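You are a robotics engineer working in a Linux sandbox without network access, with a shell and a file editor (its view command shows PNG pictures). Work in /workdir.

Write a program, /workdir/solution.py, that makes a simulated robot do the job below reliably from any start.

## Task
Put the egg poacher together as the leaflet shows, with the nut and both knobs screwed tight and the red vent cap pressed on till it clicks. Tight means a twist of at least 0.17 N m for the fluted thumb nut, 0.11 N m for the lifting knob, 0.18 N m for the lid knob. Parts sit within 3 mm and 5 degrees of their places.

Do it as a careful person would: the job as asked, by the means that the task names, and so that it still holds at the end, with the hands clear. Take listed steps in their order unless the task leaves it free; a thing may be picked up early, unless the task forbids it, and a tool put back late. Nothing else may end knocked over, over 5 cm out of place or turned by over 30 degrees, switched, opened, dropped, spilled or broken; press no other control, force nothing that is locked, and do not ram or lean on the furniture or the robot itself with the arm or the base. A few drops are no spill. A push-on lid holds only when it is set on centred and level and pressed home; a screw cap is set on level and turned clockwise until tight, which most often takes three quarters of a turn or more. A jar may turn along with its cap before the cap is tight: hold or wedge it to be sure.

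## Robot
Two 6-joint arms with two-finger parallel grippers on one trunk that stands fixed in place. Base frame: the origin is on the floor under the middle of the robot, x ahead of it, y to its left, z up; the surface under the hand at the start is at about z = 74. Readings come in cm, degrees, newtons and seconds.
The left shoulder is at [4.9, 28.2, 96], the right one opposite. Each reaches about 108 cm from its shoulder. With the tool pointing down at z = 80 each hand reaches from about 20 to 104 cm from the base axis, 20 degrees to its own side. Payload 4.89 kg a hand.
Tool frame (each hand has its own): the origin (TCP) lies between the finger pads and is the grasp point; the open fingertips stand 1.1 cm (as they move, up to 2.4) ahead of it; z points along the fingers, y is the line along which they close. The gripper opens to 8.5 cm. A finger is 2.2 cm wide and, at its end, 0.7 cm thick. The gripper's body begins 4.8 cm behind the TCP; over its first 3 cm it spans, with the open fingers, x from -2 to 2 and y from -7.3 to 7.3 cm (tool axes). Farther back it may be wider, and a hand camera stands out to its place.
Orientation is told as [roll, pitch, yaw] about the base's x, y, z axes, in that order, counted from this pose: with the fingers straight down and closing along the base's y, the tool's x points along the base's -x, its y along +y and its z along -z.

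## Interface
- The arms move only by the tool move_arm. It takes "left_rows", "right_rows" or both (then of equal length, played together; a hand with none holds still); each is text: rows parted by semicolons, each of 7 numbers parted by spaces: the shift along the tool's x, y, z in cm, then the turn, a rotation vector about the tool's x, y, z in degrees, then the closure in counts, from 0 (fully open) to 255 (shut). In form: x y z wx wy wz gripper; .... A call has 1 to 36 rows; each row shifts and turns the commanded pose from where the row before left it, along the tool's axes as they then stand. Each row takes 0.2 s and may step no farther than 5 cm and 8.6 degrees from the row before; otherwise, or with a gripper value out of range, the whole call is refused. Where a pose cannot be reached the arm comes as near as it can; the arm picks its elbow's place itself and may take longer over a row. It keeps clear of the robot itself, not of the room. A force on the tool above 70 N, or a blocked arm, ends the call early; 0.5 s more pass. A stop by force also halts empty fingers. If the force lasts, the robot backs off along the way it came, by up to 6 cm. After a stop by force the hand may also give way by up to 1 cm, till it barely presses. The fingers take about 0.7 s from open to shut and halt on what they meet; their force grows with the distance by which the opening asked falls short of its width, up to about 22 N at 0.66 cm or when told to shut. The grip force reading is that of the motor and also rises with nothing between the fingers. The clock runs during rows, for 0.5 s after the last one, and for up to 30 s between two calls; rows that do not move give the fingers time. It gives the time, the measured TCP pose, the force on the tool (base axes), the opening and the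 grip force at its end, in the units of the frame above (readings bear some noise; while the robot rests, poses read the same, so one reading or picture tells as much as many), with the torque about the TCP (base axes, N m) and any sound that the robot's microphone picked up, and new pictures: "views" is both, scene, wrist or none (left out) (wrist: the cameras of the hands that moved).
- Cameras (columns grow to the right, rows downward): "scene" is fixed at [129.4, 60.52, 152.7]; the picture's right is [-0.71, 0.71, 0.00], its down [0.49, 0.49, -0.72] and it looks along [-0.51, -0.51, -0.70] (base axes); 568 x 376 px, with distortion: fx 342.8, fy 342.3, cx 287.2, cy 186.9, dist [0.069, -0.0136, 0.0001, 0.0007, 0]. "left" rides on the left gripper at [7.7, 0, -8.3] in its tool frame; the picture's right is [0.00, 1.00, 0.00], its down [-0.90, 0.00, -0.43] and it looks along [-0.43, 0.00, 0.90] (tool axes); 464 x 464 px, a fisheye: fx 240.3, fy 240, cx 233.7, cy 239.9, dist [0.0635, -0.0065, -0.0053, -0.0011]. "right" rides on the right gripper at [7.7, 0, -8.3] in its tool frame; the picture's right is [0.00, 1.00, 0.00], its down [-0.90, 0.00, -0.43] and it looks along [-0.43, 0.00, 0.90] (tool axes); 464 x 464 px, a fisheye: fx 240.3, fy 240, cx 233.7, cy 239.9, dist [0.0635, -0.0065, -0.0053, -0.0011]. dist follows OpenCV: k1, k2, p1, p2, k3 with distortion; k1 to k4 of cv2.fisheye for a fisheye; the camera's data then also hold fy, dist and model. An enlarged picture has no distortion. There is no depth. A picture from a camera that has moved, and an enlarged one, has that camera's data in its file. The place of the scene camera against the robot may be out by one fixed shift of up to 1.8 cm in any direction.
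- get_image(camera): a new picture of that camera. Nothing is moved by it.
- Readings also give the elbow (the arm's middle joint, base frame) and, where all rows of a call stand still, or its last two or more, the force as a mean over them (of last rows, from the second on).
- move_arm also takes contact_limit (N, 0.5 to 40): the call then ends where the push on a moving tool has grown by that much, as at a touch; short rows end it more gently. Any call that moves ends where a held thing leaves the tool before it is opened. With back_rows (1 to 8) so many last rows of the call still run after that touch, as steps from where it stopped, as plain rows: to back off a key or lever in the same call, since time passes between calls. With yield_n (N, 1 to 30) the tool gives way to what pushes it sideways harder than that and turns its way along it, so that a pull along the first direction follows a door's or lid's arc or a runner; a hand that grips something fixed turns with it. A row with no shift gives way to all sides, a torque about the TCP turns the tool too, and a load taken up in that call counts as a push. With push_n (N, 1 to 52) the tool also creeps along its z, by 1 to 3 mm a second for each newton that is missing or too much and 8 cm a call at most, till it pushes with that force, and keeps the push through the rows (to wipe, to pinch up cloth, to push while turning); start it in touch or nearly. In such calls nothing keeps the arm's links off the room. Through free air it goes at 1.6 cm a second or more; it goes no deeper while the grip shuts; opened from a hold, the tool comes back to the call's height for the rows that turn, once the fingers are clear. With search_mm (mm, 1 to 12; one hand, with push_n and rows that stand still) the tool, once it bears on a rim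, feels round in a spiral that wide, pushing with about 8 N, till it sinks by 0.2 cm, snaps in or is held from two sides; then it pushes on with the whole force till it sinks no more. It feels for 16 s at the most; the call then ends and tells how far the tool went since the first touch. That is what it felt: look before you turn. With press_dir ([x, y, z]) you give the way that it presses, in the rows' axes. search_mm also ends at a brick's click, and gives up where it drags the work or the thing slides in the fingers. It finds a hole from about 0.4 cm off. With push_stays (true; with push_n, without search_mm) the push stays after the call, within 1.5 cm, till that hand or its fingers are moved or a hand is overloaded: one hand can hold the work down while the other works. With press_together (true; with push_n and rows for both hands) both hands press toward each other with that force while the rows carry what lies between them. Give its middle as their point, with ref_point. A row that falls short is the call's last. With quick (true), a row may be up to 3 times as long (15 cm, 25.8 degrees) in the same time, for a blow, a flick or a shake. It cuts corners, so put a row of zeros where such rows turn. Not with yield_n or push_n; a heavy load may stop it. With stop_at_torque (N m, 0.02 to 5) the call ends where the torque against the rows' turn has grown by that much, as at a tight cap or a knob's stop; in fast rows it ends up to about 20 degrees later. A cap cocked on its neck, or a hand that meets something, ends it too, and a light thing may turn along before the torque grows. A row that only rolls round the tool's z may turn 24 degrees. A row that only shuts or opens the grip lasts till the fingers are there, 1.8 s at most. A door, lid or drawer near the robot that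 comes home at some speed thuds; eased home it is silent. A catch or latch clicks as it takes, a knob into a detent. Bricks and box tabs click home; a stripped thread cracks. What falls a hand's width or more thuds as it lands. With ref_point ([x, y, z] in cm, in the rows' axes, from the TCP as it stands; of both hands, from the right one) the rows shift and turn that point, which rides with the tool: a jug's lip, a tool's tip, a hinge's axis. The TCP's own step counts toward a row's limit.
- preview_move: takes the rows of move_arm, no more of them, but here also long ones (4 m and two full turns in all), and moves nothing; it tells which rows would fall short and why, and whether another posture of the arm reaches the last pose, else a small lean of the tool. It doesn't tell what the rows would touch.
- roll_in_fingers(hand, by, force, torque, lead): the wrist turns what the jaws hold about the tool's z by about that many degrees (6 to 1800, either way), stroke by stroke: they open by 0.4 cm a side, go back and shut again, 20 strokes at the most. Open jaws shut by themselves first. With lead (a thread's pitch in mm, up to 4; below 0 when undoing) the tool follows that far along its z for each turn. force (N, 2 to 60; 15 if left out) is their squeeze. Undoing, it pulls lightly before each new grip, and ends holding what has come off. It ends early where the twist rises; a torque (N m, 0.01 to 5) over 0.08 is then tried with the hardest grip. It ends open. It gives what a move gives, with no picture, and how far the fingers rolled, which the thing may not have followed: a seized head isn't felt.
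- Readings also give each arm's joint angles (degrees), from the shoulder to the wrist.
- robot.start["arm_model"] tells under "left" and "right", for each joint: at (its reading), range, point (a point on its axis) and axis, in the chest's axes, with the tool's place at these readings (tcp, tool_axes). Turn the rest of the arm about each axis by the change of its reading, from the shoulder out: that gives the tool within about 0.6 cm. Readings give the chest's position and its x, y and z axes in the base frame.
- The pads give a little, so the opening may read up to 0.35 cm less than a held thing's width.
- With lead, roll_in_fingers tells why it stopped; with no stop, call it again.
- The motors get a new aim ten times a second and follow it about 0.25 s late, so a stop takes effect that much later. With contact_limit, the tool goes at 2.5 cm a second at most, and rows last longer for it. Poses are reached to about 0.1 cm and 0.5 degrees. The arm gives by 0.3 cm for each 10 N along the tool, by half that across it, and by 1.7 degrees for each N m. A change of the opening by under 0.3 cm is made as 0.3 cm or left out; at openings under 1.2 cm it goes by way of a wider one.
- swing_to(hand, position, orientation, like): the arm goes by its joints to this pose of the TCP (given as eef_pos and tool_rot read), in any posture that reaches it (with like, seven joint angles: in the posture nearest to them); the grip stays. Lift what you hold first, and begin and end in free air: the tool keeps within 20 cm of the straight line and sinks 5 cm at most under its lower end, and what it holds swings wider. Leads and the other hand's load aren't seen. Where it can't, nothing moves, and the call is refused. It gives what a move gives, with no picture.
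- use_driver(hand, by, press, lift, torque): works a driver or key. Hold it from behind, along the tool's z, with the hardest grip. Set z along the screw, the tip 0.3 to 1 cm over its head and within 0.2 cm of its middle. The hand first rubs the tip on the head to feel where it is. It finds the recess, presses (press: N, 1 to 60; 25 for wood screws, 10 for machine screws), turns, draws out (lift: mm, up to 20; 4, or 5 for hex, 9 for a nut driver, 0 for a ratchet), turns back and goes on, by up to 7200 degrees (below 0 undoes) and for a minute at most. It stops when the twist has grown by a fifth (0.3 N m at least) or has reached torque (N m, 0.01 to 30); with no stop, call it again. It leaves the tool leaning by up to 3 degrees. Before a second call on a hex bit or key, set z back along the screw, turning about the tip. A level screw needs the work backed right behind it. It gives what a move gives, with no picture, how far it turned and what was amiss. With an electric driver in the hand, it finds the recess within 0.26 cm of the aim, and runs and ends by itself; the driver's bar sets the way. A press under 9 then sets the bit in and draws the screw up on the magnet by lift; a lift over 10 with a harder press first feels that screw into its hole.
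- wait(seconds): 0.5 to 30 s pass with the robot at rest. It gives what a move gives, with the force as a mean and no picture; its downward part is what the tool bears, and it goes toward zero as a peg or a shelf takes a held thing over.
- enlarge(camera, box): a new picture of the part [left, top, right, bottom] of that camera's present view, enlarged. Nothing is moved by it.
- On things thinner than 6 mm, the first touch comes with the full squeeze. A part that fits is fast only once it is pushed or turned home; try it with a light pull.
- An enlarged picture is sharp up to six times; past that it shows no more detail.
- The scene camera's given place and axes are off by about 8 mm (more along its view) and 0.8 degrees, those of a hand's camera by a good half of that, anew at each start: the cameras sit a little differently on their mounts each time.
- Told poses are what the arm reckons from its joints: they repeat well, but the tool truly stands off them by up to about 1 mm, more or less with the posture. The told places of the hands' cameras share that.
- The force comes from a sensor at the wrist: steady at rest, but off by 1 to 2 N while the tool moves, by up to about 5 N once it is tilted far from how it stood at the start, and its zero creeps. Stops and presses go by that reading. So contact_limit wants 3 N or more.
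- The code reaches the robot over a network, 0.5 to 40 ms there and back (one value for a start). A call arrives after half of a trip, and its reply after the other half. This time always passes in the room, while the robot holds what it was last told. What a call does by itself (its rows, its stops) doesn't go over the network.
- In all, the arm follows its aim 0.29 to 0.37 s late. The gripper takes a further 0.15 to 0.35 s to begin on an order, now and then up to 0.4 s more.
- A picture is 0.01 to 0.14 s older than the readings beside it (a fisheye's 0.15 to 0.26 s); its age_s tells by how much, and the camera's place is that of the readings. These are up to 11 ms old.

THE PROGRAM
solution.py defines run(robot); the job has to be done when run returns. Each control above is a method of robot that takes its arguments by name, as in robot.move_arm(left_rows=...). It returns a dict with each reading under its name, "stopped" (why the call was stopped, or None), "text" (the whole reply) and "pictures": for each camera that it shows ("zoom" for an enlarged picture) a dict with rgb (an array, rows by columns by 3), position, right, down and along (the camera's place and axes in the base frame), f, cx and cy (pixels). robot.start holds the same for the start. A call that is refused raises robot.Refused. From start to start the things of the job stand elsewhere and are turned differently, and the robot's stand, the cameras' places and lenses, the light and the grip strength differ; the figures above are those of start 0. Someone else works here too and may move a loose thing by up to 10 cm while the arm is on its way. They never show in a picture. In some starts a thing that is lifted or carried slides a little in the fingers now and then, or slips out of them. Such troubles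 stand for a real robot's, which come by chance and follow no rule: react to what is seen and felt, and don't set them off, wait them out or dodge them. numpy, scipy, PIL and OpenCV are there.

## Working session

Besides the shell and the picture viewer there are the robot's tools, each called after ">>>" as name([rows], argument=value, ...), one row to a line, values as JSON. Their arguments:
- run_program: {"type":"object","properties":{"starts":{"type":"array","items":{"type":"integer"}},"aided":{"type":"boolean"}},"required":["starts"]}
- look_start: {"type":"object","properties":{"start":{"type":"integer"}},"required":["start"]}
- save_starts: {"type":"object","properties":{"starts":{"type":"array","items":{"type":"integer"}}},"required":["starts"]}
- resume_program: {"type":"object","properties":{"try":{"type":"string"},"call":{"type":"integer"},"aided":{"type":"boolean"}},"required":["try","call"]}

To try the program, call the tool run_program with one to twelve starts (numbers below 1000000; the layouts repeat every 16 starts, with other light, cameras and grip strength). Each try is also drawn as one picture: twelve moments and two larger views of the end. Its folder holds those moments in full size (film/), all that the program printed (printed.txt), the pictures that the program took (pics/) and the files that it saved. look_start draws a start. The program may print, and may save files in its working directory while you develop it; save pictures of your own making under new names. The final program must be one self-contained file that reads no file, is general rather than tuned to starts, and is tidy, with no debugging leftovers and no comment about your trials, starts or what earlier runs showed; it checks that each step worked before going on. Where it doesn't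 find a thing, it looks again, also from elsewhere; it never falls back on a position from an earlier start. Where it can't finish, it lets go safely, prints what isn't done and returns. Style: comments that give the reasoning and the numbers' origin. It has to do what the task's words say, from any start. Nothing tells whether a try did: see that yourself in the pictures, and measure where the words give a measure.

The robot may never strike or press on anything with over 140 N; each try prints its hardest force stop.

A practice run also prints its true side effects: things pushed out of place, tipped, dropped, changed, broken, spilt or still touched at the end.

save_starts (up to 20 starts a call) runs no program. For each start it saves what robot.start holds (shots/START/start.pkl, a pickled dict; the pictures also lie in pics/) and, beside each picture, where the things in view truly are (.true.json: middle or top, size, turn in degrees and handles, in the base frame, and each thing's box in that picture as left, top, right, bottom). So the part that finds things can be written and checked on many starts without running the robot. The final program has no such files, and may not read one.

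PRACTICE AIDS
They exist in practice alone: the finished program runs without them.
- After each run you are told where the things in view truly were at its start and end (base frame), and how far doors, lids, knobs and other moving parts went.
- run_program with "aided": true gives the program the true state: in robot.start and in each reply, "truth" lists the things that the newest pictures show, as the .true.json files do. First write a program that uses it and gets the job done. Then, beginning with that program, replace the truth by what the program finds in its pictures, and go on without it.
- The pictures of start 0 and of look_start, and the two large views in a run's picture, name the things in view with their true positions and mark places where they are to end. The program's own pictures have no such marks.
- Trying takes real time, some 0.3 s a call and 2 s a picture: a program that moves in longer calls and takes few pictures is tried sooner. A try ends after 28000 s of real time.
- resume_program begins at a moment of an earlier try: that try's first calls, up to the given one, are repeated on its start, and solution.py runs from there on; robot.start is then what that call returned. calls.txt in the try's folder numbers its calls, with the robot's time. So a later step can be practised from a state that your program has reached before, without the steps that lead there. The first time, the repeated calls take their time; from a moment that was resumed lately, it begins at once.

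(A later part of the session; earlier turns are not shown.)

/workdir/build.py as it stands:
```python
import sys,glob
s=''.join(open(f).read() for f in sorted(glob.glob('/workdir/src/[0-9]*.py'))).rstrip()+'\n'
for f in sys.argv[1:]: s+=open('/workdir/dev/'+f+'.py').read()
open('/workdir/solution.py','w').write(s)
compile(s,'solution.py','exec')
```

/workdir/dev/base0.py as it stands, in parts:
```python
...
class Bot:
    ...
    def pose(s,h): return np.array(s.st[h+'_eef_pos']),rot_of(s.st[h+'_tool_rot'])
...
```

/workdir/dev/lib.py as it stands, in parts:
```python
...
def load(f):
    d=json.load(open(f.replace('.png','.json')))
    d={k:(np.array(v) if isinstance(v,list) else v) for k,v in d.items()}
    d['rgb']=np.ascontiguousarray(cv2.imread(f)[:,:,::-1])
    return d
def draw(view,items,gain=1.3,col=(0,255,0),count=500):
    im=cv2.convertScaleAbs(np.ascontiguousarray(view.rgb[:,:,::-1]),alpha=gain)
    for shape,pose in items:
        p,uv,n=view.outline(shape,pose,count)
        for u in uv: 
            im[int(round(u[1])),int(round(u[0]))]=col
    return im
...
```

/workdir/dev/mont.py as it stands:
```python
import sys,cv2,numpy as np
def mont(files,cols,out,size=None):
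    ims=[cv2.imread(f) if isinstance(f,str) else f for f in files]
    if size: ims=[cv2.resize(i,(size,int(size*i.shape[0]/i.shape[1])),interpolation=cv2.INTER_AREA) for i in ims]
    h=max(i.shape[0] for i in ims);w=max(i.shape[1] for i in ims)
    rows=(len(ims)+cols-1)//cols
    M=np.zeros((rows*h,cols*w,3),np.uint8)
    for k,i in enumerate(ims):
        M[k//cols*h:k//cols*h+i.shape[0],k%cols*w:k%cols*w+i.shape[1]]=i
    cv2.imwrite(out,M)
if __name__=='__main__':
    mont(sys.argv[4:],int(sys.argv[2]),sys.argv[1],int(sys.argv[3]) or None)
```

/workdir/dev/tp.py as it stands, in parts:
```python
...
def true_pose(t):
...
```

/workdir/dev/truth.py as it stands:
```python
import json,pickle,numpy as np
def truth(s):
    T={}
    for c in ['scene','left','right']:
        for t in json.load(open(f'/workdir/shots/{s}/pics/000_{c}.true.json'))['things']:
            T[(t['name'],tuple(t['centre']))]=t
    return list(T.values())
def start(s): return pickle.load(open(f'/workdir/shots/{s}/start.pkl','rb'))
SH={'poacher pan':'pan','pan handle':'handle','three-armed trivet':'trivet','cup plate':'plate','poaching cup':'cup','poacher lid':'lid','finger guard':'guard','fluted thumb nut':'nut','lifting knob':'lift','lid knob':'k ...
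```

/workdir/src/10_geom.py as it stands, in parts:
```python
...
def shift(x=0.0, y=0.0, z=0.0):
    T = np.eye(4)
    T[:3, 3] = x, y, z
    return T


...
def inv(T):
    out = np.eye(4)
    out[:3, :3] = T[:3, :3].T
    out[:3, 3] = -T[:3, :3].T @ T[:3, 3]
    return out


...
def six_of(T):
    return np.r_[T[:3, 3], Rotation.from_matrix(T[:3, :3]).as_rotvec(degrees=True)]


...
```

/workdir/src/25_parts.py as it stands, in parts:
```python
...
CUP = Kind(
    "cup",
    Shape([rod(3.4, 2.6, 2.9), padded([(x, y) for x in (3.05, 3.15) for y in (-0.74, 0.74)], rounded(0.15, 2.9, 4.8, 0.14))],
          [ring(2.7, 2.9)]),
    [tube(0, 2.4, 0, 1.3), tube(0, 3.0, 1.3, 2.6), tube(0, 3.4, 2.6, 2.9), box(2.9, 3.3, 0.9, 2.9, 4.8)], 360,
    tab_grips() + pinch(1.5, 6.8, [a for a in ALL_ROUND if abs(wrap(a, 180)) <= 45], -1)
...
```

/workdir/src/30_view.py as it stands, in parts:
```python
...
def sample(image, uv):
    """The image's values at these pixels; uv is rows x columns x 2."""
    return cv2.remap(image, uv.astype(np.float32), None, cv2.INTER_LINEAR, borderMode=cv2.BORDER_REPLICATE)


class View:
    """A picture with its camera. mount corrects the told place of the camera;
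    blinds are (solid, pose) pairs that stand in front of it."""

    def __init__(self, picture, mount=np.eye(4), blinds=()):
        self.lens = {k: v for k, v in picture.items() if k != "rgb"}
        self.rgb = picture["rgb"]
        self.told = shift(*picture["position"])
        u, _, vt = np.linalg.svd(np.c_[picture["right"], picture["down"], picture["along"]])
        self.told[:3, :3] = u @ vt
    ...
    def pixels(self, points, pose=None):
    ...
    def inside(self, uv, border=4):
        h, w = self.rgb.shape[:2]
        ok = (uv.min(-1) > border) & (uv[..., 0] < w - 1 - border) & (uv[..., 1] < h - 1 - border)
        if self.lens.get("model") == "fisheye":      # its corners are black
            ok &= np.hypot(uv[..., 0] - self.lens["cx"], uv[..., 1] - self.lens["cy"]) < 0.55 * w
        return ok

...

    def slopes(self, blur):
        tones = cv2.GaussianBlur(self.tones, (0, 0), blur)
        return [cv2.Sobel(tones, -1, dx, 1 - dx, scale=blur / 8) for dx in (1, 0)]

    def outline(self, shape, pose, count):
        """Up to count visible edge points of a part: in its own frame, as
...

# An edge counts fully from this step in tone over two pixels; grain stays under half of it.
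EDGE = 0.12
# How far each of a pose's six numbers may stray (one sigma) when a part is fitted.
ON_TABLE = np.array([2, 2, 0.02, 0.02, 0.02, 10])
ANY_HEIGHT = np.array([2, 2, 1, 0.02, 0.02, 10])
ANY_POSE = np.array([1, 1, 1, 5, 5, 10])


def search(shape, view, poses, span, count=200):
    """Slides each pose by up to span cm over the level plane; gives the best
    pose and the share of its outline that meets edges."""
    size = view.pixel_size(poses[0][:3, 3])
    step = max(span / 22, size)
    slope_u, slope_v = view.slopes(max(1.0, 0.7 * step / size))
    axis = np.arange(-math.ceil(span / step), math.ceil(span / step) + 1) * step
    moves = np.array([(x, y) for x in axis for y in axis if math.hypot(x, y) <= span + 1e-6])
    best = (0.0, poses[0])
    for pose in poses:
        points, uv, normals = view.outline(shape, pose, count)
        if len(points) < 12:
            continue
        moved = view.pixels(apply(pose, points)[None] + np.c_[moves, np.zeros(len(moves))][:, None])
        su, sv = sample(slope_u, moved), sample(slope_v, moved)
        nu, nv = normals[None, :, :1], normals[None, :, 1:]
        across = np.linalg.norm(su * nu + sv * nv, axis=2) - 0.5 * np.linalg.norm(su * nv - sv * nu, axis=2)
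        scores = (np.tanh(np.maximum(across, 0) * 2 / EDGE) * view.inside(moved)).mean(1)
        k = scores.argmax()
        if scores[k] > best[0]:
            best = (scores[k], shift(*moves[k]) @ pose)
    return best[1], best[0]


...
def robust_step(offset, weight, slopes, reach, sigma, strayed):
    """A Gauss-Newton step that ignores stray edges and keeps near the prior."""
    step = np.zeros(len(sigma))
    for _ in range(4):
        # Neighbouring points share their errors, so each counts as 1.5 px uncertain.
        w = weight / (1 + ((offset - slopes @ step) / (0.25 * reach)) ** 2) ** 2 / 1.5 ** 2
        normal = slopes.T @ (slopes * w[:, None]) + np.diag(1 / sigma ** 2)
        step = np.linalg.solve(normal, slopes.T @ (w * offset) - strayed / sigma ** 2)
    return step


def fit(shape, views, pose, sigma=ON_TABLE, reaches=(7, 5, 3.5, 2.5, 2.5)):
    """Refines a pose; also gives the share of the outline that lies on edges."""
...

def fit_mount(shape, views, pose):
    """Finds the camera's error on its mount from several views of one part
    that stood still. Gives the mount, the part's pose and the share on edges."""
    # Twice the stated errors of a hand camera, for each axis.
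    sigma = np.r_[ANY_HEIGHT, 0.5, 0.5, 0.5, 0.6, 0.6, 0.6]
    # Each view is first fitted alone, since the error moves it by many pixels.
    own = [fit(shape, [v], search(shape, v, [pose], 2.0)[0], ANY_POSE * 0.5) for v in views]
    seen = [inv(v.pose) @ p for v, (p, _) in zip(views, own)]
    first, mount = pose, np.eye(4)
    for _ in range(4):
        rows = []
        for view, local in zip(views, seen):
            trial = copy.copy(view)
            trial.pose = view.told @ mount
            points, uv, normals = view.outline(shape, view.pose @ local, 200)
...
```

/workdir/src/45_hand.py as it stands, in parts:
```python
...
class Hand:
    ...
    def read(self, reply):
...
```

View /workdir/pics/m.png

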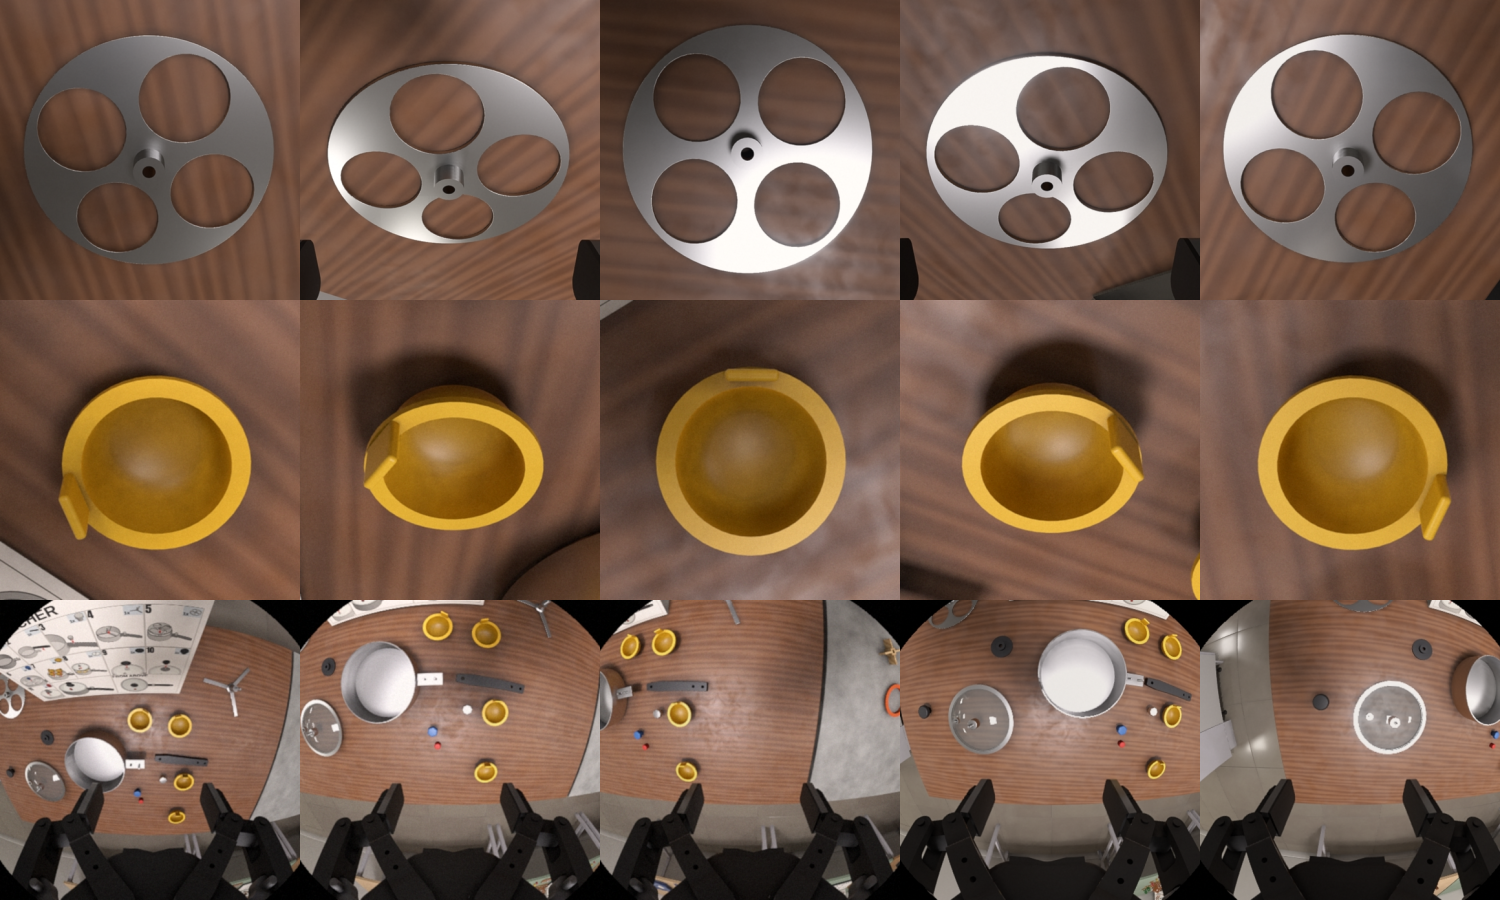

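```bash
cd /workdir && cat > dev/c1.py <<'E'
from tp import *
fs=sorted(glob.glob('/workdir/runs/015_start19/pics/*zoom.png'))[-14:]
cups=[true_pose(t) for t in truth(3) if t['name']=='poaching cup']
ims=[]
for grp in (fs[:5],fs[5:10]):
    vs=[View(load(f)) for f in grp]
    c=min(cups,key=lambda T:np.linalg.norm(vs[0].pixels(T[:3,3])-vs[0].rgb.shape[0]/2))
    ims+=[draw(v,[(CUP.shape,c)]) for v in vs]
    own=[fit(CUP.shape,[v],search(CUP.shape,v,[c],2.0)[0],ANY_POSE*.5) for v in vs]
    print([round(s,2) for p,s in own])
    m,p,s=fit_mount(CUP.shape,vs,c);print(six_of(m).round(2),six_of(inv(c)@p).round(2),s)
    ims+=[draw(v,[(CUP.shape,p)]) for v in vs]
mont(ims,5,'/workdir/pics/m.png',360)
E
python3 dev/c1.py
```

```text
[0.34, 0.37, 0.24, 0.45, 0.96]
[ 0.16  0.04 -1.11  0.54 -0.19 -1.97] [-0.01 -0.01 -0.   -0.    0.    2.44] 0.4211980402469635
[0.3, 0.36, 0.21, 0.41, 0.36]
[ 0.4  -0.64 -0.25 -0.81 -0.7  -0.03] [ 0.14 -0.01 -0.16 -0.    0.    0.11] 0.25430169701576233
```

View /workdir/pics/m.png

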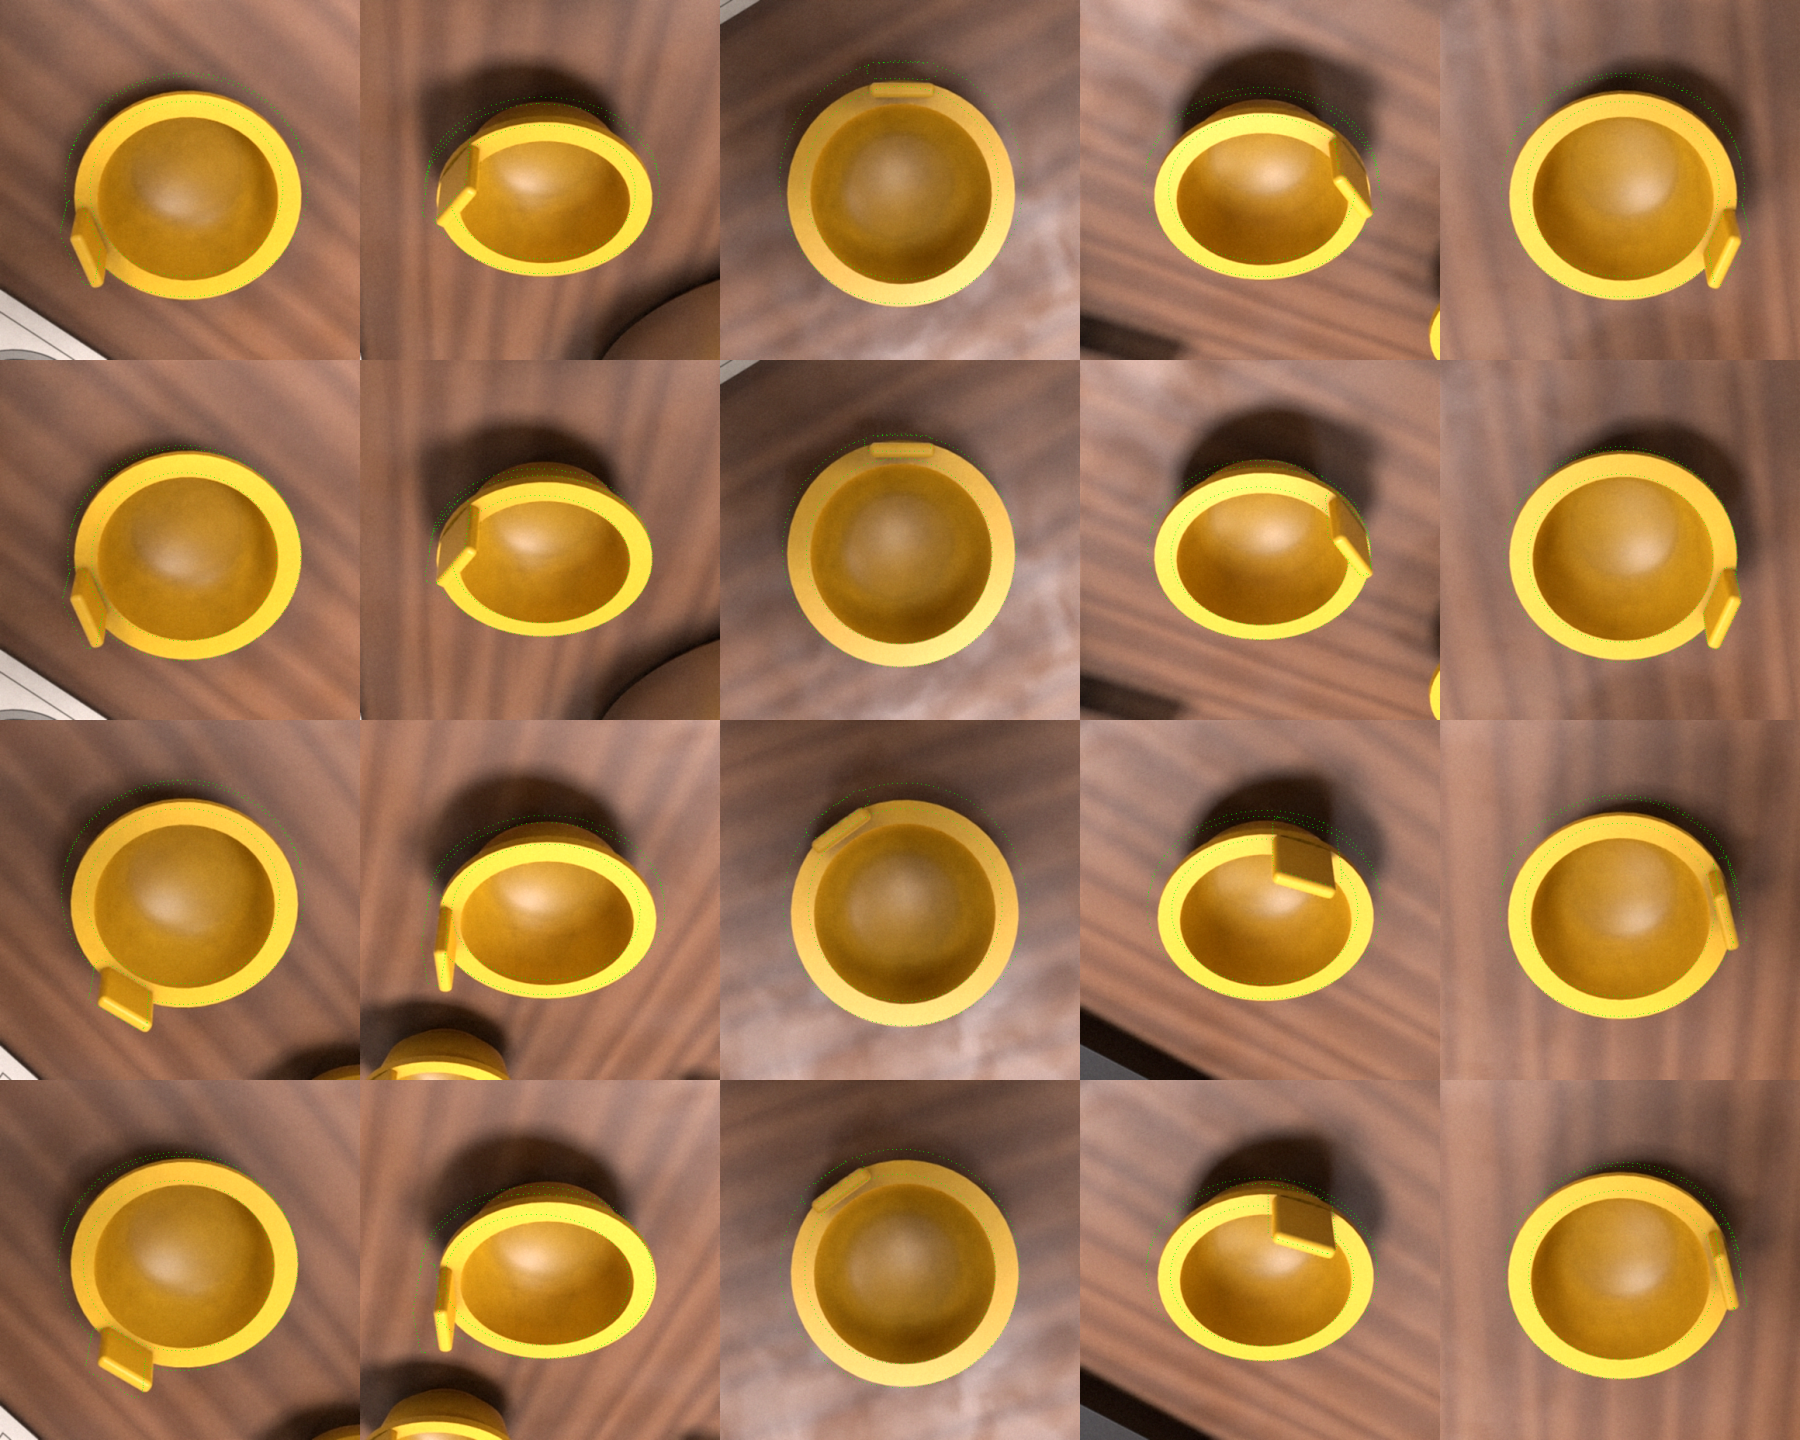

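```bash
cd /workdir && python3 - <<'E'
import re
s=open('src/30_view.py').read()
s=s.replace('''    def slopes(self, blur):
        tones = cv2.GaussianBlur(self.tones, (0, 0), blur)
        return [cv2.Sobel(tones, -1, dx, 1 - dx, scale=blur / 8) for dx in (1, 0)]

''','')
s=s.replace('''class View:
''','''# An edge counts fully from this step in tone over two pixels; grain stays under half of it.
EDGE = 0.12


def edge_field(tones, blur):
    """Each pixel's edge as a vector at twice the angle of its normal, so that
    it does not matter which side is the brighter. It is 1 long on the crest
    of any clear edge, however strong, and falls off beside it."""
    tones = cv2.GaussianBlur(tones, (0, 0), blur)
    du, dv = (cv2.Sobel(tones, -1, k, 1 - k, scale=blur / 8) for k in (1, 0))
    field = cv2.merge([(du * du - dv * dv).sum(2), 2 * (du * dv).sum(2)])
    power = np.hypot(field[..., 0], field[..., 1]) + 1e-9
    crest = cv2.dilate(power, np.ones((2 * math.ceil(1.5 * blur) + 1,) * 2, np.uint8))
    return field * (np.tanh(np.sqrt(crest) * 2 / EDGE) / np.sqrt(power * crest))[..., None]


def doubled(normals):
    u, v = normals.T
    return np.c_[u * u - v * v, 2 * u * v]


class View:
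''')
s=s.replace('''# An edge counts fully from this step in tone over two pixels; grain stays under half of it.
EDGE = 0.12
# How far''','''# How far''')
s=s.replace('''    slope_u, slope_v = view.slopes(max(1.0, 0.7 * step / size))
''','''    field = edge_field(view.tones, max(1.0, 0.7 * step / size))
''')
s=s.replace('''        su, sv = sample(slope_u, moved), sample(slope_v, moved)
        nu, nv = normals[None, :, :1], normals[None, :, 1:]
        across = np.linalg.norm(su * nu + sv * nv, axis=2) - 0.5 * np.linalg.norm(su * nv - sv * nu, axis=2)
        scores = (np.tanh(np.maximum(across, 0) * 2 / EDGE) * view.inside(moved)).mean(1)
''','''        scores = (np.maximum((sample(field, moved) * doubled(normals)).sum(2), 0) * view.inside(moved)).mean(1)
''')
s=s.replace('''    for _ in range(4):
        # Neighbouring points share their errors, so each counts as 1.5 px uncertain.
        w = weight / (1 + ((offset - slopes @ step) / (0.25 * reach)) ** 2) ** 2 / 1.5 ** 2''','''    for leeway in (0.8, 0.5, 0.3, 0.25, 0.25):
        # Neighbouring points share their errors, so each counts as 1.5 px uncertain.
        w = weight / (1 + ((offset - slopes @ step) / (leeway * reach)) ** 2) ** 2 / 1.5 ** 2''')
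open('src/30_view.py','w').write(s)
E
time python3 dev/c1.py
```

```text
[0.39, 0.45, 0.21, 0.53, 0.99]
[-0.07 -0.26 -1.75  0.09  0.09 -0.6 ] [-0.02  0.01 -0.1  -0.   -0.    0.55] 0.6661075949668884
[0.98, 0.57, 0.23, 0.48, 0.36]
[-0.19 -0.12 -1.91  0.26  0.34 -0.18] [ 0.01  0.03  0.03  0.   -0.    0.74] 0.9820599555969238
real	0m2.370s
user	0m2.369s
sys	0m0.161s
```

```bash
cd /workdir && python3 - <<'E'
s=open('src/30_view.py').read()
s=s.replace('''def fit_mount(shape, views, pose):''','''def near_and_far(view, pose):
    """The pose moved along the line of sight by as much as a camera may be
    out along its view before it is calibrated."""
    way = pose[:3, 3] - view.pose[:3, 3]
    return [shift(*(way * far / np.linalg.norm(way))) @ pose for far in (0, -0.8, 0.8, -1.6, 1.6, -2.4, 2.4)]


def fit_mount(shape, views, pose):''')
s=s.replace('''    # Twice the stated errors of a hand camera, for each axis.
    sigma = np.r_[ANY_HEIGHT, 0.5, 0.5, 0.5, 0.6, 0.6, 0.6]''','''    # The stated errors of a hand camera, which are larger along its view.
    sigma = np.r_[ANY_HEIGHT, 0.5, 0.5, 1.5, 0.6, 0.6, 0.6]''')
s=s.replace("search(shape, v, [pose], 2.0)[0], ANY_POSE * 0.5)","search(shape, v, near_and_far(v, pose), 2.0, 100)[0], ANY_POSE * 0.5)")
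open('src/30_view.py','w').write(s)
E
sed -i 's/search(CUP.shape,v,\[c\],2.0)/search(CUP.shape,v,near_and_far(v,c),2.0,100)/' dev/c1.py; time python3 dev/c1.py
python3 - <<'E'
import pickle,sys
sys.path.insert(0,'/workdir/dev')
from lib import *
for s in (16,17,18):
    d=pickle.load(open(f'/workdir/dev/survey/{s}.pkl','rb'));print({k:six_of(m).round(2) for k,m in d[2].items()})
E
```

```text
[0.97, 0.96, 0.99, 0.96, 0.99]
[-0.16 -0.31 -1.79  0.01  0.28 -0.24] [-0.02  0.01 -0.09  0.   -0.    0.04] 0.9776626825332642
[0.98, 0.96, 0.99, 0.97, 0.97]
[-0.19 -0.12 -1.92  0.26  0.34 -0.19] [ 0.01  0.03  0.03  0.   -0.    0.73] 0.982627809047699
{'left': array([ 0.58,  0.11,  0.05, -0.04,  0.38, -0.27]), 'right': array([ 0.31,  0.13,  0.24,  0.15, -0.39,  0.51])}
{'left': array([ 0.12, -0.24,  0.65, -0.34, -0.08, -0.21]), 'right': array([-0.03,  0.02, -0.69, -0.33,  0.07, -0.5 ])}
{'left': array([-0.02, -0.03, -0.51, -0.13, -0.07, -0.19]), 'right': array([ 0.18, -0.76, -0.6 , -0.02, -0.45,  0.55])}
real	0m3.924s
user	0m3.968s
sys	0m0.203s
```

```bash
cd /workdir && python3 build.py hook xl x6
```

```text
(no output)
```

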